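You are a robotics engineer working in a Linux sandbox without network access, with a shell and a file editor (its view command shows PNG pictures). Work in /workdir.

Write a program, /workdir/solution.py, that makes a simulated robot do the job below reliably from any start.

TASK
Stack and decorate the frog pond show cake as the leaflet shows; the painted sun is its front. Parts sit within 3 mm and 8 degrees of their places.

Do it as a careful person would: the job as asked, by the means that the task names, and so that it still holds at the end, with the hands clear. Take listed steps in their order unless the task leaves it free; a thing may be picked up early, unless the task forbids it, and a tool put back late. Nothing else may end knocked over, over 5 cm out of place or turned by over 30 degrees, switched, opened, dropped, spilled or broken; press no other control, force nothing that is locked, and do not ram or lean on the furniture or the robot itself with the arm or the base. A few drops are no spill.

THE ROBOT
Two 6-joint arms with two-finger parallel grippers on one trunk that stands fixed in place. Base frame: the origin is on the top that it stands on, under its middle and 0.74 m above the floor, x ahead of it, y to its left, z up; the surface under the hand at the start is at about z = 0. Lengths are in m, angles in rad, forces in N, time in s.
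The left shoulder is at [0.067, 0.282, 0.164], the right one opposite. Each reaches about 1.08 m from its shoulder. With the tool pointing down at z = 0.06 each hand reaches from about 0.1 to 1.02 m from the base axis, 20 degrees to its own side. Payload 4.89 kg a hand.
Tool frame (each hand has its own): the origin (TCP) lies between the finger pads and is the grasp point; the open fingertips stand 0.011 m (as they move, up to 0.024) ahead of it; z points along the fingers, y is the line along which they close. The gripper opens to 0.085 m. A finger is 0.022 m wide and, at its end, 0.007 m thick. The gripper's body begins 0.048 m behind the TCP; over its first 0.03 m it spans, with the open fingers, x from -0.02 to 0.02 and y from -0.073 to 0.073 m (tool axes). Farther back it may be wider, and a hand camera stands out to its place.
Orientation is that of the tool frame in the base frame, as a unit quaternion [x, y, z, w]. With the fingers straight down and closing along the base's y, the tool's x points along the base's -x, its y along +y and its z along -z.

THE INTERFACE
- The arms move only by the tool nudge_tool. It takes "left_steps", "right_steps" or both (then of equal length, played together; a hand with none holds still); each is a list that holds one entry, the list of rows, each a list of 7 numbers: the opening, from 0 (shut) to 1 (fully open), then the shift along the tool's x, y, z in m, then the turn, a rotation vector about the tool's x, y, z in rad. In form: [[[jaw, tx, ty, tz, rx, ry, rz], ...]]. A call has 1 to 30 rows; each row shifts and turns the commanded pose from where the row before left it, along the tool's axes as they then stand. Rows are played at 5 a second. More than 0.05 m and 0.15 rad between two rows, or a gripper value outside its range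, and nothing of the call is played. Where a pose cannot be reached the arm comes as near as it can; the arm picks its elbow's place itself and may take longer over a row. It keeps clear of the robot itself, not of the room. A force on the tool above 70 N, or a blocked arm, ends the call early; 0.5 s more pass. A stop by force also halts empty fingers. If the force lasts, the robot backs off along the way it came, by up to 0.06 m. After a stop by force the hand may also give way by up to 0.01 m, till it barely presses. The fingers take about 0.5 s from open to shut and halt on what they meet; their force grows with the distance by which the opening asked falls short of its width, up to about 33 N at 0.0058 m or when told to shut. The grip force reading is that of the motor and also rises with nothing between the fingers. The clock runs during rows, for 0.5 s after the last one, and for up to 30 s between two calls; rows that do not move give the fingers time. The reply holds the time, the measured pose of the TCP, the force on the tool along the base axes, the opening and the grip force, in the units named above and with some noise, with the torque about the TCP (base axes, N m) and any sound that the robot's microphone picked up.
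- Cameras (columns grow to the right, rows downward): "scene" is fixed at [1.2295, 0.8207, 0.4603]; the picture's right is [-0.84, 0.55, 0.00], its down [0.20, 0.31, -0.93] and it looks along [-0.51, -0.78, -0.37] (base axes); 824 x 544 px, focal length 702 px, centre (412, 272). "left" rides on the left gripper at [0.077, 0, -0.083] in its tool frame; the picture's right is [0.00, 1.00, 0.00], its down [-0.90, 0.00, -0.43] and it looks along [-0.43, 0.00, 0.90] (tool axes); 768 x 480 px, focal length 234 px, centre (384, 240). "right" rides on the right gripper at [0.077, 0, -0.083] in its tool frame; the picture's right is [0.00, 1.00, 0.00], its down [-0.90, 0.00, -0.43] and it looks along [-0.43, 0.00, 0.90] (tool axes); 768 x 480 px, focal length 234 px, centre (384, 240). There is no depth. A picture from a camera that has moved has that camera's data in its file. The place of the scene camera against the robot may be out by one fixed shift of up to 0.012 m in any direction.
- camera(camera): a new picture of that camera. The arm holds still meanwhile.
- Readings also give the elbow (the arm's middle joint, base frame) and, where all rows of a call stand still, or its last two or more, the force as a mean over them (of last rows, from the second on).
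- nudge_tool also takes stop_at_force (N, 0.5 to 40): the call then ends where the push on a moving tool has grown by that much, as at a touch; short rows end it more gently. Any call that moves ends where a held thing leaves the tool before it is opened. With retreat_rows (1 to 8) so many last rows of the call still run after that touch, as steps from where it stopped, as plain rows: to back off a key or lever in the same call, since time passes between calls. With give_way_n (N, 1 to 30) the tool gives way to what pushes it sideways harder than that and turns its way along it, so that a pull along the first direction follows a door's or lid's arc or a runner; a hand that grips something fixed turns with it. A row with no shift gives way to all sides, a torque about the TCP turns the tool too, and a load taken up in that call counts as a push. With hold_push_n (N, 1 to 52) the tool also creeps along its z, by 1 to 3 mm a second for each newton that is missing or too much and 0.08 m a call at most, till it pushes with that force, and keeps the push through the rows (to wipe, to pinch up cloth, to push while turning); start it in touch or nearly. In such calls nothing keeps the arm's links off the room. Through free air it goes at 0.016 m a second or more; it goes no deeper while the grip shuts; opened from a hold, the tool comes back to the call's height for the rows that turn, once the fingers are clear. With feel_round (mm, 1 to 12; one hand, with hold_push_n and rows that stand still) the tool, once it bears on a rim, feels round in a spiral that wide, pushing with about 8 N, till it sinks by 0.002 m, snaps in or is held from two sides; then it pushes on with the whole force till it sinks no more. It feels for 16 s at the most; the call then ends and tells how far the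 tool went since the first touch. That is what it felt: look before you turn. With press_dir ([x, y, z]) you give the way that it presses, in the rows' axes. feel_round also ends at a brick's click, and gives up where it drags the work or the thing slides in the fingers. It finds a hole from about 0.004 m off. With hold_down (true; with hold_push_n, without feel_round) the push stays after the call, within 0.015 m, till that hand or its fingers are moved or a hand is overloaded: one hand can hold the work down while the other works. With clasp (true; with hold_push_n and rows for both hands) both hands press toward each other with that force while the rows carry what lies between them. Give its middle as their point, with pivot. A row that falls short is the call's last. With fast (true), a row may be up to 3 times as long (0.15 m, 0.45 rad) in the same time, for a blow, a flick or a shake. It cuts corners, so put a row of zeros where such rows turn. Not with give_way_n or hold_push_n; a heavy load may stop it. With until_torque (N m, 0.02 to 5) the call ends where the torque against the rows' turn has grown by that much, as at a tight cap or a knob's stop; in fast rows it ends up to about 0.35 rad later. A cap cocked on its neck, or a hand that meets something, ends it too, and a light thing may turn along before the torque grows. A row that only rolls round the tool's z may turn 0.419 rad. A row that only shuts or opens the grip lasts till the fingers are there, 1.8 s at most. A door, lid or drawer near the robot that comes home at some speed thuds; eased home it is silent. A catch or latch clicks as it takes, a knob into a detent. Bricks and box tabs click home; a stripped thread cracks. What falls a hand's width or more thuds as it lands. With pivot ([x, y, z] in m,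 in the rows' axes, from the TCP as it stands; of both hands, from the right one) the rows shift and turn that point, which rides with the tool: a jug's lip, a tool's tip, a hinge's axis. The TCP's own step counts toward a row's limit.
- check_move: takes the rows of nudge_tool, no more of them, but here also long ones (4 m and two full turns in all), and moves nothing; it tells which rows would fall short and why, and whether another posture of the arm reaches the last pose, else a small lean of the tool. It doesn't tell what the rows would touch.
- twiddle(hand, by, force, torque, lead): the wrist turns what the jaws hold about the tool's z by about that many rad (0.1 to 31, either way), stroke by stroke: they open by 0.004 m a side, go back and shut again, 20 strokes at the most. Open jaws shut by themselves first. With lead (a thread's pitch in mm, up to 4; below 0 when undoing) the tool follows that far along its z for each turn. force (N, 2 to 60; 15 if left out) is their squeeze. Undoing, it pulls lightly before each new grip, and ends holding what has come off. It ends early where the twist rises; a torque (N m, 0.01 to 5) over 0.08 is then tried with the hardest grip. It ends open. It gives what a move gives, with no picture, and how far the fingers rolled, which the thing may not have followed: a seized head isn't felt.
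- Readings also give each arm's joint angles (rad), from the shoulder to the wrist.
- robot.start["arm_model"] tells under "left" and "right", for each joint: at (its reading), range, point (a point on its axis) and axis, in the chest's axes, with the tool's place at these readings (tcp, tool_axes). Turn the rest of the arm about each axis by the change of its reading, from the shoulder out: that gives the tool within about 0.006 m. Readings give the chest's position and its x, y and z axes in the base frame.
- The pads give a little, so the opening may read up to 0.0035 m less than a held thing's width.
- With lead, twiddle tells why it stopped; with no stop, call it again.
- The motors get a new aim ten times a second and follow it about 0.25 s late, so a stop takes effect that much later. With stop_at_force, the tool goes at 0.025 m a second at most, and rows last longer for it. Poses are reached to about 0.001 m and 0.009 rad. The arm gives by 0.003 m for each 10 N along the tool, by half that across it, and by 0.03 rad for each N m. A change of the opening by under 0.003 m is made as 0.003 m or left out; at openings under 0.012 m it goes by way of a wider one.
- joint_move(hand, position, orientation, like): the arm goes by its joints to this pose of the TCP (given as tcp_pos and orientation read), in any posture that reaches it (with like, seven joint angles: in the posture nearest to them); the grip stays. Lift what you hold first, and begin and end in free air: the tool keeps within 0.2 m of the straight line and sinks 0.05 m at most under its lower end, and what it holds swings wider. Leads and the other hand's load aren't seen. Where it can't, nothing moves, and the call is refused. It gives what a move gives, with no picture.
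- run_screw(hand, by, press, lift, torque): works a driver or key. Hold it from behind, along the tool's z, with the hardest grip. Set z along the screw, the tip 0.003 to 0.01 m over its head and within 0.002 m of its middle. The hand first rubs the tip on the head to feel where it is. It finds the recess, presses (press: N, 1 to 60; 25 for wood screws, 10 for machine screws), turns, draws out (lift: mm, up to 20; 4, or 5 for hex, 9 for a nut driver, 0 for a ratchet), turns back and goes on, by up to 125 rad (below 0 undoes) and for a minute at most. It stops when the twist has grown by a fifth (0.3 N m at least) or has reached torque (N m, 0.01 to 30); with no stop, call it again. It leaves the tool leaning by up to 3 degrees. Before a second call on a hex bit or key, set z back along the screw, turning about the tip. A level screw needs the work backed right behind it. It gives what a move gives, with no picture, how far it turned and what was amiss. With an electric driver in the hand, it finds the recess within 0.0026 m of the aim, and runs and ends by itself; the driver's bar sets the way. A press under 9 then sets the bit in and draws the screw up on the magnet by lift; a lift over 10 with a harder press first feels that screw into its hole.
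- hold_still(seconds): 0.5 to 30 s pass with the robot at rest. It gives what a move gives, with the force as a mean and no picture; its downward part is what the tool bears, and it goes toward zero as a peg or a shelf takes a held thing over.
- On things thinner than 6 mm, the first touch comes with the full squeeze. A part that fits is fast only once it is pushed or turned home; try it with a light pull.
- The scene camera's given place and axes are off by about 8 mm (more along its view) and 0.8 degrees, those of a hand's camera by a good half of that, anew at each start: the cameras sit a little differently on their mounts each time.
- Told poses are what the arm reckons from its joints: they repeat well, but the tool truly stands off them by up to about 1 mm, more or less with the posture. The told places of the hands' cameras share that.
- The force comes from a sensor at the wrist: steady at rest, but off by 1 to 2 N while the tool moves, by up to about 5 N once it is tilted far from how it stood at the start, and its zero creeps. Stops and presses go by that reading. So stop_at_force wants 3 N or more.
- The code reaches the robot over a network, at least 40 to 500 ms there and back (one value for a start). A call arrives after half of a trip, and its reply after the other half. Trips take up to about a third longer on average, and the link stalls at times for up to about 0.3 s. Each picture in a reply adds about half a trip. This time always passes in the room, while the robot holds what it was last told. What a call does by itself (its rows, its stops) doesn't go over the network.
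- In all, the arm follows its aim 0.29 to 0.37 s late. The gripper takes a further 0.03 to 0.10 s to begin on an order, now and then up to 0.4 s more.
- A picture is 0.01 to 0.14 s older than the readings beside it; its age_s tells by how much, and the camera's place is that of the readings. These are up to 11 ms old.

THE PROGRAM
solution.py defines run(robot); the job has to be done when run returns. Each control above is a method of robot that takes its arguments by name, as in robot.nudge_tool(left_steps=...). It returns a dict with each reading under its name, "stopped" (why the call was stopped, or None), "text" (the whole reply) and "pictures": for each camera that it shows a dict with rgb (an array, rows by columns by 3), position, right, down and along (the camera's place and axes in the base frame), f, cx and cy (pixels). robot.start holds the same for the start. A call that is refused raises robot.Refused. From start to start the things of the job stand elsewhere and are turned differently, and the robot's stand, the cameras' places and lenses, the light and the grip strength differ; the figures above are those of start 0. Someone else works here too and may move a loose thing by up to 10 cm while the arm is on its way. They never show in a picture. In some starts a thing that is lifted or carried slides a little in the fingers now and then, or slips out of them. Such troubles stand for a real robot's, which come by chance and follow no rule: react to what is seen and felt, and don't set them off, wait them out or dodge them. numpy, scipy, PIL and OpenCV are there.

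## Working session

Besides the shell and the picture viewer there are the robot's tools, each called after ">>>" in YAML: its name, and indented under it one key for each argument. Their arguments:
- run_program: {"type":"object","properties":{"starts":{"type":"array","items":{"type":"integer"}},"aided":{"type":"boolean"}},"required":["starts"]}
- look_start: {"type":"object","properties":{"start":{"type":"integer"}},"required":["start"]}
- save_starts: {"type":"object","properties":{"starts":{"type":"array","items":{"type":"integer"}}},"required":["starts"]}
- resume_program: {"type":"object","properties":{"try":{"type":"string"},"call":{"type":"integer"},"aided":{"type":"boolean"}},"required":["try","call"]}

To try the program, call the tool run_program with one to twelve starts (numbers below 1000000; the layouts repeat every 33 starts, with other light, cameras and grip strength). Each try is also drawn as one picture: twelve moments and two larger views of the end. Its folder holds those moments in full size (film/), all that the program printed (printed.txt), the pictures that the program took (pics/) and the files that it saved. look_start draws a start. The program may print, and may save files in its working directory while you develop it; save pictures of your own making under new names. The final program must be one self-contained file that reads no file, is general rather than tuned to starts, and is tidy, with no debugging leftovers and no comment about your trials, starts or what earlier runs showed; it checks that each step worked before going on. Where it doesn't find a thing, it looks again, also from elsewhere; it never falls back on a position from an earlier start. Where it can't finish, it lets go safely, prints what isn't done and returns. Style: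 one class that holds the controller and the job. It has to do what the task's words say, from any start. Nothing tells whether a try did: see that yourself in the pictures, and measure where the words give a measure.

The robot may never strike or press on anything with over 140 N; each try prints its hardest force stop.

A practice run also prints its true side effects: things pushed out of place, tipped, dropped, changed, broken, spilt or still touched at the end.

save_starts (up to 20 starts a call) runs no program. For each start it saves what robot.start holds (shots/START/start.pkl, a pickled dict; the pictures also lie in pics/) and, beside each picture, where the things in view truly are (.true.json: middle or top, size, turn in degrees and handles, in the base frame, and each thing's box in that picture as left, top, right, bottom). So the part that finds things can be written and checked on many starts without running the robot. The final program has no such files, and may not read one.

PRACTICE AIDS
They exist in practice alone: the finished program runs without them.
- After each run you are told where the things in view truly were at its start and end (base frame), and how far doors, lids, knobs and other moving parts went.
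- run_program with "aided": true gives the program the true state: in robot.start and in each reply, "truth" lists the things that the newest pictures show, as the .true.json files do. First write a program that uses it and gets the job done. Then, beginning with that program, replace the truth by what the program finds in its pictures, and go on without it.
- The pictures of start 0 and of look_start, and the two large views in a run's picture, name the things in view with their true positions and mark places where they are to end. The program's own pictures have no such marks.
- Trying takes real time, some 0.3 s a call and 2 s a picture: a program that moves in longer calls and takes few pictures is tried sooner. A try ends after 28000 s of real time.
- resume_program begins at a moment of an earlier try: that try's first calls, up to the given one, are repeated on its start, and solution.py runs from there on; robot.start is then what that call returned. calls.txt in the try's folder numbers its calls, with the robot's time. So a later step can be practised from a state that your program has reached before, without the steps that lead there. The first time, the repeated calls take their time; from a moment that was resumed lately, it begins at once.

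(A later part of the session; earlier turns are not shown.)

```bash
cd /workdir/dev; cat src/40_vision.py src/50_parts.py
```

```text
# ---------------------------------------------------------------- pictures

def chroma_of(rgb):
    image = rgb.astype(np.float32) + 4
    return np.dstack([np.log(image[..., 0] / image[..., 1]), np.log(image[..., 2] / image[..., 1]),
                      image[..., 1]])


def tint_of(rgb):
    """The colour of the pink table in a picture."""
    colour = chroma_of(cv2.blur(rgb, (5, 5))[::3, ::3]).reshape(-1, 3)
    pink = (np.abs(colour[:, 0] - 0.24) < 0.16) & (np.abs(colour[:, 1]) < 0.18) & (colour[:, 2] > 90)
    return np.median(colour[pink], 0) if pink.sum() > 300 else np.array([0.2, 0.0, 170.0])


def view_of(picture):
    """A picture with its camera, and its colours taken against the table's."""
    left, _, right = np.linalg.svd(np.column_stack([picture[axis] for axis in ("right", "down", "along")]))
    frame = pose(picture["position"], left @ right)
    tint, colour = tint_of(picture["rgb"]), chroma_of(picture["rgb"])
    colour[..., :2] -= tint[:2]
    colour[..., 2] /= tint[2]
    return Record(told=frame, frame=frame, f=picture["f"], centre=np.array([picture["cx"], picture["cy"]]) - 0.5,
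                  colour=colour, free=np.ones(colour.shape[:2], np.uint8))


def matte(colour, name):
    """How far each pixel is of a colour, from 0 to 1."""
    *limits, soft = COLOURS[name]
    result = np.ones(colour.shape[:-1], np.float32)
    for channel, (low, high) in enumerate(limits):
        inside = np.minimum(colour[..., channel] - low, high - colour[..., channel])
        result *= np.clip(inside / soft + 0.5, 0, 1)
    return result


def project(view, points):
    local = (points - view.frame[:3, 3]) @ view.frame[:3, :3]
    return view.centre + view.f * local[..., :2] / np.maximum(local[..., 2:], 0.01)


def sight(view, pixel):
    """The direction in which a pixel looks."""
    return unit(view.frame[:3, :3] @ np.append((pixel - view.centre) / view.f, 1))


def shows(view, point, reach=0.0):
    """Whether a point, or one within reach of it, lies in the picture and clear of the gripper."""
    points = point + reach * np.array([(0, 0, 0), (1, 0, 0), (-1, 0, 0), (0, 1, 0), (0, -1, 0)]) @ view.frame[:3, :3].T
    return ndimage.map_coordinates(view.free, project(view, points)[:, ::-1].T, order=0).any()


def paint(image, pixels, value):
    """Fill the convex hull of some pixel positions."""
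    hull = cv2.convexHull((np.clip(pixels, -30000, 30000) * 8).round().astype(np.int32))
    cv2.fillConvexPoly(image, hull, value, cv2.LINE_8, 3)


def plan_view(view, frame, half, step):
    """A view resampled on a frame's xy plane: colours, where they are valid, and the points."""
    xs, ys = (np.arange(-size, size + step / 2, step) for size in half)
    points = carry(frame, np.dstack([*np.meshgrid(xs, ys), np.zeros((len(ys), len(xs)))]))
    pixels = project(view, points).astype(np.float32)
    colour = cv2.remap(view.colour, pixels, None, cv2.INTER_LINEAR)
    return colour, cv2.remap(view.free, pixels, None, cv2.INTER_NEAREST) > 0, points


def opened(mask, size):
    disc = cv2.getStructuringElement(cv2.MORPH_ELLIPSE, (size, size))
    return cv2.morphologyEx(mask.astype(np.uint8), cv2.MORPH_OPEN, disc) > 0


def regions(mask):
    """The connected regions of a mask, largest first."""
    labels, count = ndimage.label(mask)
    sizes = np.bincount(labels.ravel(), minlength=count + 1)[1:]
    return (labels == 1 + index for index in np.argsort(-sizes))


def rectangle(points):
    """Least rectangle round points on a level: its frame, with x the long way, and half sizes."""
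    (x, y), sizes, degrees = cv2.minAreaRect(points[:, :2].astype(np.float32) / MM)
    yaw = np.radians(degrees) + (np.pi / 2 if sizes[0] < sizes[1] else 0)
    return pose((x * MM, y * MM, points[0, 2]), turn(Z * yaw)), np.sort(sizes)[::-1] * MM / 2


def find_hole(view, frame, hole, search):
    """The pixel at the middle of a dark hole that is expected in a frame's xy plane, or None."""
    x, y, bore = hole
    size, step = bore + search + 2 * MM, 0.3 * MM
    colour, valid, points = plan_view(view, frame @ pose((x, y, 0)), (size, size), step)
    bright = colour[..., 2]
    if not valid.all():
        return None
    ground = np.percentile(bright, 75)
    best = None
    for region in regions(bright < 0.66 * ground):
        share = region.sum() * step ** 2 / (np.pi * bore ** 2)
        if share < 0.45:
            break
        wide = cv2.dilate(region.astype(np.uint8), np.ones((9, 9))) > 0
        rim = (cv2.dilate(wide.astype(np.uint8), np.ones((3, 3))) > 0) & ~wide
        spread = np.linalg.eigvalsh(np.cov(np.argwhere(region).T))
        touches = region[[0, -1]].any() or region[:, [0, -1]].any()
        if share > 1.5 or touches or spread[1] > 1.5 * spread[0] or bright[rim].min() < 0.72 * ground:
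            continue
        weight = wide * np.clip((0.84 - bright / np.median(bright[rim])) / 0.3, 0, 1)
        middle = np.tensordot(weight, points, 2) / weight.sum()
        off = np.linalg.norm(middle - carry(frame, (x, y, 0)))
        if best is None or off < best[0]:
            best = off, middle
    return None if best is None else project(view, best[1])


def moved_level(frame, change):
    """A frame shifted by three numbers and turned about the vertical by a fourth."""
    return pose(frame[:3, 3] + change[:3], turn(Z * change[3]) @ frame[:3, :3])


def spot_holes(views, frame, holes, search):
    """The holes of a pattern that views show, each as (view, point in the pattern, pixel)."""
    found = [(view, np.array([*hole[:2], 0]), find_hole(view, frame, hole, search))
             for view in views for hole in holes]
    return [item for item in found if item[2] is not None]


def hole_misses(found, frame):
    return np.concatenate([project(view, carry(frame, point)) - pixel for view, point, pixel in found])


def fit_holes(views, frame, holes, searches=(0.004, 0.002), leeway=(0.05, 0.05, 0.02, 0.5)):
    """Fit a level pattern of holes to views: its frame and the holes that agree with it."""
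    start, found = frame, []
    for search in searches:
        found = spot_holes(views, frame, holes, search)
        if not found:
            return start, []
        fit = least_squares(
            lambda amounts: np.append(hole_misses(found, moved_level(start, amounts * leeway)), 0.2 * amounts),
            np.zeros(4), loss="soft_l1", f_scale=0.5)
        frame = moved_level(start, fit.x * leeway)
    return frame, [item for item in found if np.linalg.norm(hole_misses([item], frame)) < 1.5]


def fit_mount(found, frame):
    """A camera's error on its mount, a pattern's frame and the miss, from holes seen in several views."""
    def misses(change):
        for view, _, _ in found:
            view.frame = view.told @ pose(change[4:7], turn(change[7:]))
        return np.append(hole_misses(found, moved_level(frame, change)), 30 * change[4:])

    change = np.zeros(10)
    for scale in (3, 0.3):
        change = least_squares(misses, change, loss="cauchy", f_scale=scale, x_scale=0.001).x
    return pose(change[4:7], turn(change[7:])), moved_level(frame, change), np.percentile(np.abs(misses(change)), 80)


def find_cake(view):
    """The cake's rough frame from the colours of its top, or None."""
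    step = 0.003
    colour, valid, points = plan_view(view, pose((0.75, 0, CAKE_TOP)), (0.4, 0.45), step)
    top = (matte(colour, "pond") > 0.5) & valid
    size = 2 * int(0.09 / step) + 1
    disc = cv2.getStructuringElement(cv2.MORPH_ELLIPSE, (size, size)).astype(np.float32)
    cover = cv2.filter2D(top.astype(np.float32), -1, disc / disc.sum(), borderType=cv2.BORDER_CONSTANT)
    if cover.max() < 0.5:
        return None
    middle = points[np.unravel_index(cover.argmax(), cover.shape)]
    inside = np.linalg.norm(points - middle, axis=-1) < CAKE_RADIUS
    bank = opened(top & inside & (colour[..., 1] < -0.17) & (colour[..., 0] > -0.5), 3)
    if not bank.any():
        return None
    back = points[next(regions(bank))].mean(0) - middle
    return pose(middle, turn(Z * (np.arctan2(back[1], back[0]) - np.pi / 2)))


def cake_in(view, yaw=None):
    """The cake's frame by the holes in one view, and those holes; its turn may be given roughly."""
    frame = find_cake(view)
    if frame is None:
        return None, []
    yaws = heading(frame) + np.radians((0, -10, 10, -20, 20, -30, 30, -40, 40)) if yaw is None else [yaw]
    return max((fit_holes([view], pose(frame[:3, 3], turn(Z * yaw)), CAKE_HOLES, (0.009, 0.003)) for yaw in yaws),
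               key=lambda fit: len(fit[1]))


def table_plan(views, name, height=0.0, step=0.003):
    """Where views show a colour on a level, where they show anything, and the points."""
    votes = seen = 0
    for view in views:
        colour, valid, points = plan_view(view, pose((0.7, 0, height)), (0.55, 0.9), step)
        votes, seen = votes + valid * matte(colour, name), seen + valid
    return votes / np.maximum(seen, 1), seen > 0, points


def find_table(views):
    """The table's frame, with x along it toward the left, and its half sizes; or None."""
    share, _, points = table_plan(views, "table")
    region = next(regions(opened(share > 0.4, 5)), None)
    if region is None:
        return None
    frame, half = rectangle(points[region])
    return (frame if frame[1, 0] > 0 else frame @ pose(rotation=turn(Z * np.pi))), half


def find_leaflet(view, table, half, cake):
    """The frame at the middle of the leaflet's foot, with x toward the reader; or None."""
    colour, valid, points = plan_view(view, pose(cake[:3, 3] * (1, 1, 0) - 0.27 * X), (0.16, 0.4), 0.002)
    on_table = np.abs(carry(inverse(table), points)[..., 0]) < half[0] - 0.02
    off_cake = np.linalg.norm((points - cake[:3, 3])[..., :2], axis=-1) > 0.135
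    paper = valid & on_table & off_cake & (matte(colour, "table") < 0.5)
    plain = ndimage.binary_fill_holes(paper & (np.abs(colour[..., 1]) < 0.2))
    region = next(regions(opened(plain, 5)), None)
    if region is None:
        return None
    columns = np.flatnonzero(region.any(1))
    front = np.array([points[row, np.flatnonzero(region[row])[-1], :2] for row in columns])
    best = np.zeros(len(front), bool)
    for first in range(0, len(front) - 60, 8):
        along = unit(front[first + 60] - front[first])
        near = np.abs((front - front[first]) @ (along[1], -along[0])) < 0.003
        best = max(best, near, key=np.sum)
    if best.sum() < 100:
        return None
    foot = front[best]
    slope, offset = np.polyfit(foot[:, 1], foot[:, 0], 1)
    if abs(np.ptp(foot[:, 1]) * np.hypot(1, slope) - LEAFLET_SIZE[0]) > 0.03:
        return None
    y = (foot[:, 1].min() + foot[:, 1].max()) / 2
    return pose((offset + slope * y, y, 0), turn(-Z * np.arctan(slope)))


def find_board(views, board):
    """The frame in the top of a wooden board, or None."""
    share, _, points = table_plan(views, "wood", board.height)
    for region in regions(opened(ndimage.binary_closing(share > 0.5, iterations=2), 5)):
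        frame, half = rectangle(points[region])
        if np.abs(half - board.half).max() < 0.015:
            fits = [fit_holes(views, frame @ pose(rotation=turn(Z * yaw)), board.holes, (0.008, 0.003))
                    for yaw in (0, np.pi)]
            fitted, found = max(fits, key=lambda fit: len(fit[1]))
            return fitted if len(found) >= 4 else frame
    return None


# ---------------------------------------------------------------- finding parts

WINDOW, FINE = 64, 3


def lens(view):
    return np.array([[view.f, 0, view.centre[0]], [0, view.f, view.centre[1]], [0, 0, 1]])


def telling(view, shape, step, colours, bodies, middle=None):
    """Per colour, the pixels (every `step`th) where known solids neither show it nor hide `middle`."""
    origin = view.frame[:3, 3]
    rows, columns = np.mgrid[step // 2:shape[0]:step, step // 2:shape[1]:step]
    rays = np.column_stack([columns.ravel(), rows.ravel(), np.ones(rows.size)])
    rays = rays @ (view.frame[:3, :3] @ np.linalg.inv(lens(view))).T
    rays /= np.linalg.norm(rays, axis=1, keepdims=True)
    depth = np.full(len(rays), np.inf)
    tells = np.tile([colour in ("green", "magenta") for colour in colours], (len(rays), 1))
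    for body in bodies:
        way = body.frame[:3, 3] - origin
        near = np.flatnonzero(way @ way - (rays @ way) ** 2 < (body.reach + 0.004) ** 2)
        if not len(near):
            continue
        distance = entry(body, origin, rays[near], 2 * MM)
        first = distance < depth[near]
        hides = middle is not None and np.diff(
            distance_to(body, np.array([middle, middle + MM * unit(origin - middle)])))[0] < 0
        depth[near[first]] = distance[first]
        tells[near[first]] = [not hides and colour not in body.colours for colour in colours]
    return tells.reshape(*rows.shape, len(colours))


def shrunk(image):
    return cv2.resize(image, (WINDOW, WINDOW), interpolation=cv2.INTER_AREA).reshape(WINDOW, WINDOW, -1)


def window_on(view, middle, radius, colours, bodies):
    """A close-up from a view round a point: its camera, its colour mattes and where they count."""
    size, way = WINDOW * FINE, middle - view.frame[:3, 3]
    window = Record(frame=pose(view.frame[:3, 3], swing(view.frame[:3, 2], way) @ view.frame[:3, :3]),
                    f=size / 2 * np.linalg.norm(way) / radius, centre=np.full(2, (size - 1) / 2),
                    colours=colours)
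    warp = lens(view) @ view.frame[:3, :3].T @ window.frame[:3, :3] @ np.linalg.inv(lens(window))
    colour, free = (cv2.warpPerspective(image, warp, (size, size), flags=cv2.INTER_LINEAR | cv2.WARP_INVERSE_MAP)
                    for image in (view.colour, view.free))
    window.seen = shrunk(np.dstack([matte(colour, name) for name in colours]))
    window.counts = (telling(window, (size, size), FINE, colours, bodies, middle) & (shrunk(free) > 0)
                     ).astype(np.float32)
    return window


def windows_on(views, middle, radius, colours, bodies, most=4):
    """Close-ups round a point from the nearest views that show it."""
    views = [view for view in views if shows(view, middle, reach=radius / 3)]
    views.sort(key=lambda view: np.linalg.norm(view.frame[:3, 3] - middle))
    return [window_on(view, middle, radius + 8 * MM, colours, bodies) for view in views[:most]]


def drawn(window, part_kind, frame, floor):
    """The mattes that a part would show in a window; what lies below `floor` is hidden."""
    image = np.zeros((WINDOW * FINE, WINDOW * FINE, len(window.colours)), np.uint8)
    points = carry(frame, part_kind.points)
    points[:, 2] = np.maximum(points[:, 2], floor)
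    pixels = project(window, points)
    distances = np.linalg.norm(carry(frame, part_kind.middles) - window.frame[:3, 3], axis=1)
    for index in np.argsort(-distances):
        _, colour, share = part_kind.shapes[index]
        paint(image, pixels[part_kind.spans[index]], [255 * share * (name == colour) for name in window.colours])
    return shrunk(image) * np.float32(1 / 255)


def likeness(windows, part_kind, frame, floor=-1.0):
    """How well a part explains the windows (0 to 1), and how many views' worth of it can be judged."""
    common = either = judged = 0.0
    for window in windows:
        model = drawn(window, part_kind, frame, floor)
        near = cv2.dilate(model.max(2), np.ones((9, 9)))[..., None] > 0.3
        common += (np.minimum(model, window.seen) * window.counts).sum()
        either += (np.maximum(model, window.seen * near) * window.counts).sum()
        judged += (model * window.counts).sum() / max(model.sum(), 1)
    return common / max(either, 1), judged


def freedom(shifts=(), turns=()):
    """Ways for a part to move, as rows of shift and turn; each is given as (direction, leeway)."""
    return np.array([np.append(axis * leeway, (0, 0, 0)) for axis, leeway in shifts]
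                    + [np.append((0, 0, 0), axis * leeway) for axis, leeway in turns])


def fit_part(windows, part_kind, frame, ways, floor=-1.0, blurs=(3, 3, 2, 2, 1.2, 1.2, 1.2), pivot=None):
    """Move a part's frame in the given ways until its drawing matches the windows."""
    pivot = carry(frame, part_kind.middle) if pivot is None else pivot
    probes = 0.6 * MM / (np.linalg.norm(ways[:, :3], axis=1)
                         + np.linalg.norm(ways[:, 3:], axis=1) * part_kind.radius / 2)

    def moved(amounts):
        change = amounts @ ways
        return pose(pivot + change[:3], turn(change[3:])) @ pose(-pivot) @ frame

    def misfit(amounts, blur):
        trial = moved(amounts)
        return np.concatenate([
            cv2.GaussianBlur((drawn(window, part_kind, trial, floor) - window.seen) * window.counts,
                             (0, 0), blur).ravel() for window in windows])

    amounts = np.zeros(len(ways))
    for blur in blurs:
        here = misfit(amounts, blur)
        slopes = np.array([(misfit(amounts + step, blur) - misfit(amounts - step, blur)) / (2 * step.sum())
                           for step in np.diag(probes)])
        curvature = slopes @ slopes.T + np.eye(len(ways))
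        step = np.linalg.solve(curvature, -slopes @ here - amounts)
        step /= max(1, np.abs(step / probes).max() / (4 * blur))
        amounts = min((amounts + step * size for size in (0.4, 1, 2)),
                      key=lambda trial: (misfit(trial, blur) ** 2).sum() + trial @ trial)
    return moved(amounts)


def any_way(part_kind, frame, shift=0.02, rise=0.02, tilt=0.5):
    first, second, axis = frame[:3, :3].T
    turns = [(Z, 0.5), (unit(np.cross(axis, Z)), tilt)] if abs(axis[2]) < 0.9 else [(first, tilt), (second, tilt)]
    return freedom([(X, shift), (Y, shift), (Z, rise)], turns + [(axis, 0.5)] * (not part_kind.round))


def lowest(part_kind, frame):
    return carry(frame, part_kind.points)[:, 2].min()


def attitudes(part_kind):
    """The ways in which a part may have come to rest."""
    spins = [np.eye(3)] if part_kind.round else [turn(Z * spin) for spin in np.arange(8) * np.pi / 4]
    result = list(spins)
    if part_kind.lying:
        result += [turn(Z * yaw) @ turn(Y * np.radians(part_kind.lying)) @ spin
                   for yaw in np.arange(8) * np.pi / 4 for spin in spins]
        result += [turn(Y * np.pi)] * part_kind.round
    return result


def recognise(views, point, kinds, bodies, ground):
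    """The kind and frame of the part that best explains the views round a point, and how well."""
    colours = tuple(dict.fromkeys(colour for part_kind in kinds for colour in part_kind.colours))
    witnesses = windows_on(views, point, max(part_kind.radius for part_kind in kinds) * 1.2, colours, bodies, 6)
    windows = witnesses[:3]
    if not windows:
        return None
    floor, ray = ground(point), unit(point - windows[0].frame[:3, 3])
    results = []
    for part_kind in kinds:
        def resting(rotation, depth=0.0):
            frame = pose(point - part_kind.seen_at * rotation[:, 2], rotation)
            return shifted(frame, ray * (floor - depth - lowest(part_kind, frame)) / min(ray[2], -0.4))

        guesses = [resting(rotation) for rotation in attitudes(part_kind)]
        guesses += [resting(guess[:3, :3], part_kind.peg) for guess in guesses if floor > 0.02 and guess[2, 2] > 0.99]
        guesses.sort(key=lambda guess: -likeness(windows, part_kind, guess, floor)[0] - 0.3 * (guess[2, 2] > 0.99))
        for guess in guesses[:5 if part_kind.round else 14]:
            ways = any_way(part_kind, guess, rise=0.002, tilt=0.1)
            frame = fit_part(windows, part_kind, guess, ways, floor, (3, 3, 2, 1.2))
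            score, judged = likeness(witnesses, part_kind, frame, floor)
            score *= min(judged / 0.6, 1)
            results.append(Record(kind=part_kind, frame=frame, score=score + 0.02 * (frame[2, 2] > 0.98)))
    return max(results, key=lambda result: result.score)


def blobs(views, colour, bodies):
    """Points where a colour shows that known solids do not explain, the surest first."""
    masks = []
    for view in views:
        tells = telling(view, view.free.shape, 3, (colour, "table"), bodies).all(2).astype(np.uint8)
        tells = cv2.erode(cv2.resize(tells, view.free.shape[::-1], interpolation=cv2.INTER_NEAREST), np.ones((3, 3)))
        masks.append(((tells & view.free) > 0, opened(matte(view.colour, colour) > 0.5, 3)))
    heights = np.arange(0.004, 0.13, 0.003)
    found = []
    for view, (tells, shown) in zip(views, masks):
        _, _, stats, centres = cv2.connectedComponentsWithStats((tells & shown).astype(np.uint8))
        for area, centre in zip(stats[1:, 4], centres[1:]):
            ray = sight(view, centre)
            distances = (heights - view.frame[2, 3]) / min(ray[2], -0.2)
            size = area * (distances[5] / view.f) ** 2 * (ray @ view.frame[:3, 2]) ** 3
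            if ray[2] > -0.35 or size < 50 * MM ** 2:
                continue
            points = view.frame[:3, 3] + np.outer(distances, ray)
            votes = -0.6 * heights - 2.0 * np.abs(heights - 0.025)
            for other, (other_tells, other_shown) in zip(views, masks):
                if other is not view:
                    pixels = project(other, points)[:, ::-1].T
                    counts, agrees = (ndimage.map_coordinates(mask.view(np.uint8), pixels, order=0)
                                      for mask in (other_tells, other_shown))
                    votes = votes + counts * (1.5 * agrees - 0.5)
            votes = ndimage.gaussian_filter1d(votes, 1.5, mode="nearest")
            found.append((votes.max() + size / 0.0005, points[votes.argmax()]))
    return [point for weight, point in sorted(found, key=lambda item: -item[0]) if weight > -0.2]
```

```bash
cd /workdir/dev; cat src/60_motion.py src/70_survey.py src/75_watch.py
```

```text
# ---------------------------------------------------------------- the controller

HOVER, LIFT, PICK_GAP, RELEASE_GAP = 0.04, 0.04, 0.012, 0.007


class Setback(Exception):
    """A step did not work out."""


class CakeBuilder:
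    """Drives both arms through the leaflet's steps."""

    def __init__(self, robot):
        self.robot = robot
        self.reading = robot.start
        self.opening = {hand: OPEN for hand in HANDS}
        self.mount = {hand: np.eye(4) for hand in HANDS}
        self.offset = {hand: np.zeros(3) for hand in HANDS}
        self.held = {hand: None for hand in HANDS}
        self.cake = self.table = self.leaflet = None
        self.boards, self.parts = [], []

    # ------------------------------------------------------------ readings

    def tool(self, hand):
        return pose(self.reading[hand + "_tcp_pos"] + self.offset[hand],
                    Rotation.from_quat(self.reading[hand + "_orientation"]).as_matrix())

    def gap(self, hand):
        return self.reading[hand + "_finger_gap"]

    def force(self, hand):
        return np.array(self.reading.get(hand + "_mean force", self.reading[hand + "_force"]))

    def look(self, hand):
        """A new view from a hand's camera, with the gripper masked out."""
        view = view_of(self.robot.camera(camera=hand)["pictures"][hand])
        view.told = shifted(view.told, self.offset[hand])
        view.frame = view.told @ self.mount[hand]
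        for block in gripper_blocks(self.gap(hand))[:9]:
            paint(view.free, project(view, carry(self.tool(hand), block_points(block, False))), 0)
        view.free = cv2.erode(view.free, np.ones((5, 5)))
        return view

    # ------------------------------------------------------------ the model of the table

    def barriers(self):
        """The wall at the table's right end, and the leaflet with its stand."""
        if self.leaflet is None:
            return []
        width, height = np.divide(LEAFLET_SIZE, 2)
        sheet = self.leaflet @ pose(rotation=turn(-Y * LEAFLET_LEAN)) @ pose((0, 0, height))
        return [solid(self.table.frame @ pose((-self.table.half[0] - 0.1, 0, 0.5)), (0.1, 1.2, 1.0), ALL_COLOURS),
                solid(sheet, (0.004, width + 0.002, height), ALL_COLOURS),
                solid(self.leaflet @ pose((-0.098, 0, 0)), (0.098, width, 0.004), ALL_COLOURS),
                solid(self.leaflet @ pose((-0.135, 0, 0.075)), (0.045, 0.135, 0.075), ALL_COLOURS)]

    def supports(self):
        """The table, the cake and the boards, each with the colours it may be mistaken for."""
        if self.leaflet is None:
            return []

        def slab(frame, half, top, thickness, colours=(), at=(0, 0)):
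            return solid(frame @ pose((*at, top - thickness / 2)), (*half, thickness / 2), colours)

        cake = self.cake.frame
        bodies = [slab(self.table.frame, self.table.half - 0.004, 0, 0.1),
                  slab(cake, [DRUM_RADIUS], 0.01 - CAKE_TOP, 0.01, ("white", "teal")),
                  slab(cake, [CAKE_RADIUS + 0.002], -0.0004, CAKE_TOP, ALL_COLOURS),
                  slab(cake, [CAKE_RADIUS - 0.008], -0.0002, MM, ("teal",))]
        bodies += [slab(cake, [radius], 0, MM, ("green", "yellow", "teal"), (x, y)) for x, y, radius in BANK]
        for board in self.boards:
            bodies += [slab(board.frame, board.half, -0.0002, board.frame[2, 3], ("brown", "yellow")),
                       slab(board.frame, np.subtract(board.half, 0.004), 0, MM, ("yellow",))]
        return bodies

    def bodies(self, *without):
        """All solids but those of the parts named and of the parts in hand."""
        left_out = [id(part) for part in (*without, *self.held.values())]
        return self.barriers() + self.supports() + [
            body for part in self.parts if id(part) not in left_out for body in hull_of(part.kind, part.frame)]

    def ground(self, point):
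        """The height of the table, board, drum or cake under a point."""
        return max(0.0, 1 - min(entry(body, np.append(point[:2], 1), -Z[None], 0)[0] for body in self.supports()))

    def hand_balls(self, opening, part_kind=None, in_hand=None):
        balls = gripper_balls(round(opening / MM))
        return np.vstack([balls, balls_at(in_hand, part_kind.balls)]) if part_kind else balls

    def present_balls(self, hand):
        """The gripper as it is, with what it holds, in the tool's frame."""
        part = self.held[hand]
        return self.hand_balls(self.gap(hand), *((part.kind, part.in_hand) if part else ()))

    def crowding(self, hand, tools, balls, bodies, least=1.5 * MM):
        """A cost for how near the hand and arm come to solids in some poses; infinite if too near."""
        cost = 0.0
        for tool in tools:
            joints = joints_for(hand, tool)
            if joints is None:
                return np.inf
            near_hand = clearances(balls_at(tool, balls), bodies, least + 0.010)
            if near_hand.min() < least:
                return np.inf
            near_arm = clearances(arm_at(hand, joints)[1], bodies, 0.05)
            if near_arm.min() < ARM_CLEARANCE:
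                return np.inf
            cost = max(cost, ((1 - near_hand / (least + 0.010)) ** 2).sum() + ((1 - near_arm / 0.05) ** 2).sum()
                       + strain(joints))
        return cost

    # ------------------------------------------------------------ moving

    def play(self, hand, poses, still=2, **options):
        """Move the tool through poses, then stand for some rows; returns why it stopped, if it did."""
        poses = list(poses)
        while True:
            here, rows = self.tool(hand), []
            while poses and len(rows) < 30 - still:
                steps = line(here, poses[0])
                change, here = inverse(here) @ steps[0], steps[0]
                rows.append([*change[:3, 3], *turn_of(change[:3, :3])])
                if len(steps) == 1:
                    poses.pop(0)
            rows += [[0] * 6] * (0 if poses else still)
            jaw = min(self.opening[hand] / OPEN, 1)
            self.reading = self.robot.nudge_tool(
                **{hand + "_steps": [[[float(value) for value in (jaw, *row)] for row in rows]]}, **options)
            if self.reading["stopped"] or not poses:
                return self.reading["stopped"]

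    def move(self, hand, poses, **options):
        """Like play, where nothing is to be touched."""
        stopped = self.play(hand, poses, **options)
        if stopped:
            raise Setback(f"the {hand} hand was stopped: {stopped}")

    def settle(self, hand, goal):
        """Go straight to a pose near by, and take out what is left of the error."""
        for _ in range(3):
            error = inverse(self.tool(hand)) @ goal
            if np.linalg.norm(error[:3, 3]) < 0.2 * MM and np.linalg.norm(turn_of(error[:3, :3])) < 0.005:
                break
            self.move(hand, line(self.tool(hand), goal, 0.02))

    def set_opening(self, hand, opening):
        self.opening[hand] = opening
        self.move(hand, [], still=4)

    def route(self, hand, goal):
        """The lowest clear way to a pose, as a list of poses; None if there is none."""
        start, end = joints_for(hand, self.tool(hand), slack=True), joints_for(hand, goal)
        if start is None or end is None:
            return None
        other = OTHER[hand]
        other_joints = joints_for(other, self.tool(other), slack=True)
        bodies = self.bodies() + arm_solids(other, other_joints)
        balls = self.present_balls(hand)

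        def room(joints):
            tool, arm = arm_at(hand, joints)
            return tool, np.array([clearances(balls_at(tool, balls), bodies, 0.03).min(),
                                   clearances(arm, bodies, 0.03).min()])

        ends = [room(start), room(end)]
        short = np.linalg.norm((ends[0][0] - ends[1][0])[:2, 3]) < 0.1
        for wanted in (0.028, ARM_CLEARANCE):
            for height in (0.0, 0.1, 0.16, 0.21, 0.26, 0.32, 0.38, 0.45)[2 * (not short):]:
                way = []
                for joints in joint_path([start, raised(hand, start, height), raised(hand, end, height), end]):
                    tool, free = room(joints)
                    needed = np.min([np.full(2, wanted)] + [
                        had + 0.15 * np.linalg.norm((tool - at)[:3, 3]) for at, had in ends], axis=0)
                    if (free < needed - MM).any() or not within_limits(joints, slack=True):
                        break
                    way.append(tool)
                else:
                    return thinned(ends[0][0], way[:-1] + [goal])
        return None

    def travel(self, hand, goal):
        """Go to a pose by a clear way, with the other arm out of it."""
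        other = OTHER[hand]
        if np.linalg.norm((self.tool(other) - self.parking(other))[:3, 3]) > 0.03:
            self.follow(other, self.parking(other))
        self.follow(hand, goal)

    def follow(self, hand, goal):
        way = self.route(hand, goal)
        if way is None:
            raise Setback(f"the {hand} hand has no clear way")
        self.move(hand, way)
        if np.linalg.norm((self.tool(hand) - goal)[:3, 3]) > 0.01:
            raise Setback(f"the {hand} hand fell short")

    @staticmethod
    def parking(hand):
        return pose((0.4, 0.42, 0.42) if hand == "left" else (0.37, -0.28, 0.42), pointing_down(0))

    def vantage(self, hand, point, yaws=(0, 0.5, -0.5), tilt=np.zeros(3), distance=0.2):
        """A clear pose from which a hand's camera sees a point, or None."""
        balls, bodies = self.present_balls(hand), self.bodies()
        bearing = np.arctan2(point[1] - HANDS[hand] * 0.28, point[0])
        for extra in (0, 0.04, 0.08, 0.14):
            for forward in (0, 0.25, 0.5):
                for yaw in yaws:
                    rotation = turn(tilt - forward * level(bearing + np.pi / 2)) @ pointing_down(bearing + yaw)
                    tool = pose(point - rotation @ (CAMERA_IN_TOOL + (distance + extra) * BEST_SIGHT), rotation)
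                    if tool[2, 3] > 0.125 and self.crowding(hand, [tool], balls, bodies, 0.02) < 1.2:
                        return tool
        return None

    def look_at(self, hand, point, **options):
        """A list with a view of a point; empty if the hand can not get one."""
        tool = self.vantage(hand, np.asarray(point, float), **options)
        if tool is None:
            return []
        self.travel(hand, tool)
        return [self.look(hand)]

    # ------------------------------------------------------------ getting to know the table

    def rough_cake(self):
        """The cake's frame from the scene camera, or else from hands raised over the table."""
        frame = find_cake(view_of(self.robot.camera(camera="scene")["pictures"]["scene"]))
        for hand in HANDS:
            if frame is None:
                frame = find_cake(self.look(hand))
        if frame is None:
            raise Setback("the cake is not to be seen")
        return frame

    def overview(self, hand, shift):
        """A view of the whole table from above the leaflet."""
        position = self.cake.frame[:3, 3] * (1, 0, 0) + (-0.17, HANDS[hand] * 0.15, 0.41) + shift
        self.travel(hand, pose(np.maximum(position, (0.4, -1, 0)), pointing_down(0)))
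        return self.look(hand)

    def find_surroundings(self, views):
        """Place the table, with the wall at its right end, and the leaflet."""
        table = find_table(views)
        leaflets = [find_leaflet(view, *table, self.cake.frame) for view in views] if table else []
        for leaflet in leaflets:
            if leaflet is not None:
                self.table, self.leaflet = Record(frame=table[0], half=table[1]), leaflet
                break

    def calibrate(self, hand, views):
        """Find a camera's error on its mount from the cake's holes; returns these and more views."""
        middle, yaw = self.cake.frame[:3, 3], heading(self.cake.frame)
        for twist, tilt in ((0, -0.3 * Y), (1.4, 0.2 * X), (-1.4, -0.2 * X)):
            views = views + self.look_at(hand, middle, yaws=(twist,), tilt=tilt, distance=0.17)
        for point, yaws in self.lookouts(hand)[:3]:
            views = views + self.look_at(hand, point, yaws=yaws, distance=0.27)
        for twist, tilt in ((0, 0.1 * X), (0.7, -0.2 * Y), (-0.7, -0.2 * Y), (1.8, -0.2 * Y)):
            fits = [cake_in(view, yaw)[1] for view in views]
            found = [item for fit in fits if len(fit) >= 6 for item in fit]
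            if len(found) >= 45:
                mount, frame, miss = fit_mount(found, self.cake.frame)
                if miss < 0.35 and np.linalg.norm(turn_of(mount[:3, :3])) < 0.04:
                    break
            views = views + self.look_at(hand, middle, yaws=(twist,), tilt=tilt, distance=0.17)
        else:
            raise Setback(f"the {hand} camera could not be calibrated")
        first = not any(offset.any() for offset in self.offset.values())
        self.offset[hand] = (Z * (CAKE_TOP - frame[2, 3]) if first else middle - frame[:3, 3])
        self.mount[hand], self.cake.frame = mount, shifted(frame, self.offset[hand])
        for view in views:
            view.told = shifted(view.told, self.offset[hand])
            view.frame = view.told @ mount
        return views

    def lookouts(self, hand):
        """Points of the table for a hand to look at, with the hand's turn for each."""
        side = HANDS[hand]
        spots = [(-0.14, 0.3, 0), (0.14, 0.3, 0), (0.2, 0.1, 1.2), (-0.17, 0.1, 1.2), (0.2, 0.36, -1.2),
                 (0, 0.42, 1.2), (-0.25, 0.38, 0.8), (0, 0.18, -1.2)]
        return [(self.cake.frame[:3, 3] * (1, 0, 0) + (x, side * y, 0.02),
                 (side * yaw, side * yaw + 0.6, side * yaw - 0.6, -side * yaw)) for x, y, yaw in spots]

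    def survey(self):
        """Calibrate both cameras and find everything on the table."""
        for hand in HANDS:
            tool = self.tool(hand)
            self.move(hand, [shifted(tool, Z * (0.42 - tool[2, 3]))], still=0)
        self.cake = Record(frame=self.rough_cake())
        views, overviews = [], []
        for hand in HANDS:
            own = []
            for shift in ((0, 0, 0), (-0.06, -0.08 * HANDS[hand], 0.03), (0.06, 0.08 * HANDS[hand], 0.03)):
                own.append(self.overview(hand, shift))
                if views:
                    break
                frame, found = cake_in(own[-1])
                if len(found) >= 7:
                    self.cake.frame = frame
                    self.find_surroundings(own)
                if self.leaflet is not None:
                    break
            else:
                raise Setback("the table or the leaflet is not to be seen")
            views, overviews = views + self.calibrate(hand, own), overviews + own
            self.find_surroundings(overviews)
        for pattern in BOARDS:
            frame = find_board(views, pattern)
            if frame is None:
                raise Setback("a board is not to be seen")
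            self.boards.append(Record(frame=frame, half=pattern.half, holes=pattern.holes))
        self.search(views, first=3)

    def missing(self):
        return [part_kind for part_kind, count in STOCK
                if sum(part.kind is part_kind for part in self.parts) < count]

    def search(self, views, first=0):
        """Look over the table till every part is known, or there is nowhere left to look from."""
        self.discover(views)
        for hand in HANDS:
            for point, yaws in self.lookouts(hand)[first:]:
                if self.missing() and not self.held[hand]:
                    views = views + self.look_at(hand, point, yaws=yaws, distance=0.27)
                    self.discover(views)

    def discover(self, views):
        """Add the missing parts that these views show."""
        for colour in dict.fromkeys(part_kind.colours[0] for part_kind in self.missing()):
            tried = []
            for point in blobs(views, colour, self.bodies()):
                kinds = [part_kind for part_kind in self.missing() if part_kind.colours[0] == colour]
                bodies = self.bodies()
                if (not kinds or any(np.linalg.norm(point - other) < 0.01 for other in tried)
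                        or min(distance_to(body, point) for body in bodies) < 2 * MM
                        or min(distance_to(body, point) for body in self.barriers()) < 0.015):
                    continue
                tried.append(point)
                part = recognise(views, point, kinds, bodies, self.ground)
                if part and part.score > part.kind.likeness:
                    part.placed, part.frame = False, tidy(part.kind, part.frame)
                    self.parts.append(part)

    # ------------------------------------------------------------ keeping track

    def loose(self):
        return [part for part in self.parts if not part.placed and all(part is not held for held in self.held.values())]

    def forget(self, part):
        self.parts = [other for other in self.parts if other is not part]

    def windows(self, part, views, frame=None):
        middle = carry(part.frame if frame is None else frame, part.kind.middle)
        return windows_on(views, middle, part.kind.radius, part.kind.colours, self.bodies(part))

    def cake_strayed(self, view):
        """Whether a view shows the pond where the cake should not be."""
        tells = telling(view, view.free.shape, 4, ("teal",), self.bodies())[..., 0] & (view.free[2::4, 2::4] > 0)
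        stray = opened(tells & (matte(view.colour[2::4, 2::4], "teal") > 0.5), 3)
        return stray.sum() * (4 * (view.frame[2, 3] - CAKE_TOP) / view.f) ** 2 > 400 * MM ** 2

    def move_cake(self, frame):
        """Note a new frame for the cake and for all that it bears."""
        change = frame @ inverse(self.cake.frame)
        for thing in [self.cake] + [part for part in self.parts if part.placed]:
            thing.frame = change @ thing.frame

    def find_cake_again(self, hand, view):
        """Find the cake in this view or, failing that, from straight above."""
        for attempt in range(3):
            frame, found = cake_in(view, heading(self.cake.frame))
            if frame is not None and len(found) < 5:
                frame, found = max([(frame, found), cake_in(view)], key=lambda fit: len(fit[1]) * (len(fit[1]) >= 5))
            if len(found) >= 5 or frame is not None and attempt == 2:
                return self.move_cake(pose((*frame[:2, 3], CAKE_TOP), frame[:3, :3]))
            if frame is not None and attempt:
                self.move_cake(pose((*frame[:2, 3], CAKE_TOP), self.cake.frame[:3, :3]))
            self.move(hand, [shifted(self.tool(hand), Z * 0.02)], still=0)
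            view, = self.look_at(hand, self.cake.frame[:3, 3], distance=0.38 - 0.06 * attempt) or [self.look(hand)]
        raise Setback("the cake is not to be seen")

    def watch(self, hand):
        """A new view; whatever it shows to have been moved is looked for again."""
        view = self.look(hand)
        if self.cake_strayed(view):
            self.find_cake_again(hand, view)
        for part in self.loose():
            if np.linalg.norm((part.frame - view.frame)[:3, 3]) < 0.3:
                score, judged = likeness(self.windows(part, [view]), part.kind, part.frame, self.ground(part.frame[:3, 3]))
                if judged > 0.7 and score < 0.15:
                    self.forget(part)
        if self.missing():
            self.discover([view])
        return view

    def refit(self, part, views):
        """Fit a known part to new views; False if they do not show it there."""
        part_kind, windows = part.kind, self.windows(part, views)
        if not windows:
            return False
        floor = self.ground(part.frame[:3, 3])
        frame = fit_part(windows, part_kind, part.frame, any_way(part_kind, part.frame, rise=0.003, tilt=0.1), floor)
        score, judged = likeness(windows, part_kind, frame, floor)
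        middle = carry(frame, part_kind.middle)
        if frame[2, 2] > 0.9:
            foot = min(floor, floor - part_kind.peg, key=lambda z: abs(middle[2] - part_kind.middle[2] - z))
            ways = freedom([(X, 0.02), (Y, 0.02), (Z, 0.0003)], [(Z, 0.5)] * (not part_kind.round))
            upright = pose((*middle[:2], max(foot, 0)), turn(Z * heading(frame)))
            upright = fit_part(windows, part_kind, upright, ways, floor, (2, 1.2, 1.2, 1.2))
            if likeness(windows, part_kind, upright, floor)[0] > score - part_kind.doubt:
                frame = upright
        part.score = score
        if score < part_kind.likeness or judged < 0.4:
            return False
        part.frame = tidy(part_kind, frame)
        if part_kind is MIDDLE_TIER:
            return self.fit_tier(part, views)
        return True

    def fit_tier(self, part, views):
        """Place the middle tier exactly, and find its turn, by its candle holes."""
        top = pose(part.frame[:3, 3] + Z * MIDDLE_TOP)
        fits = [fit_holes(views, spun(top, yaw), CANDLE_HOLES, (0.006, 0.002), (0.01, 0.01, 0.001, 0.3))
                for yaw in np.radians(range(0, 90, 10))]
        top, found = max(fits, key=lambda fit: len(fit[1]))
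        if len(found) >= 3:
            part.frame = shifted(top, -Z * MIDDLE_TOP)
        return len(found) >= 3
```

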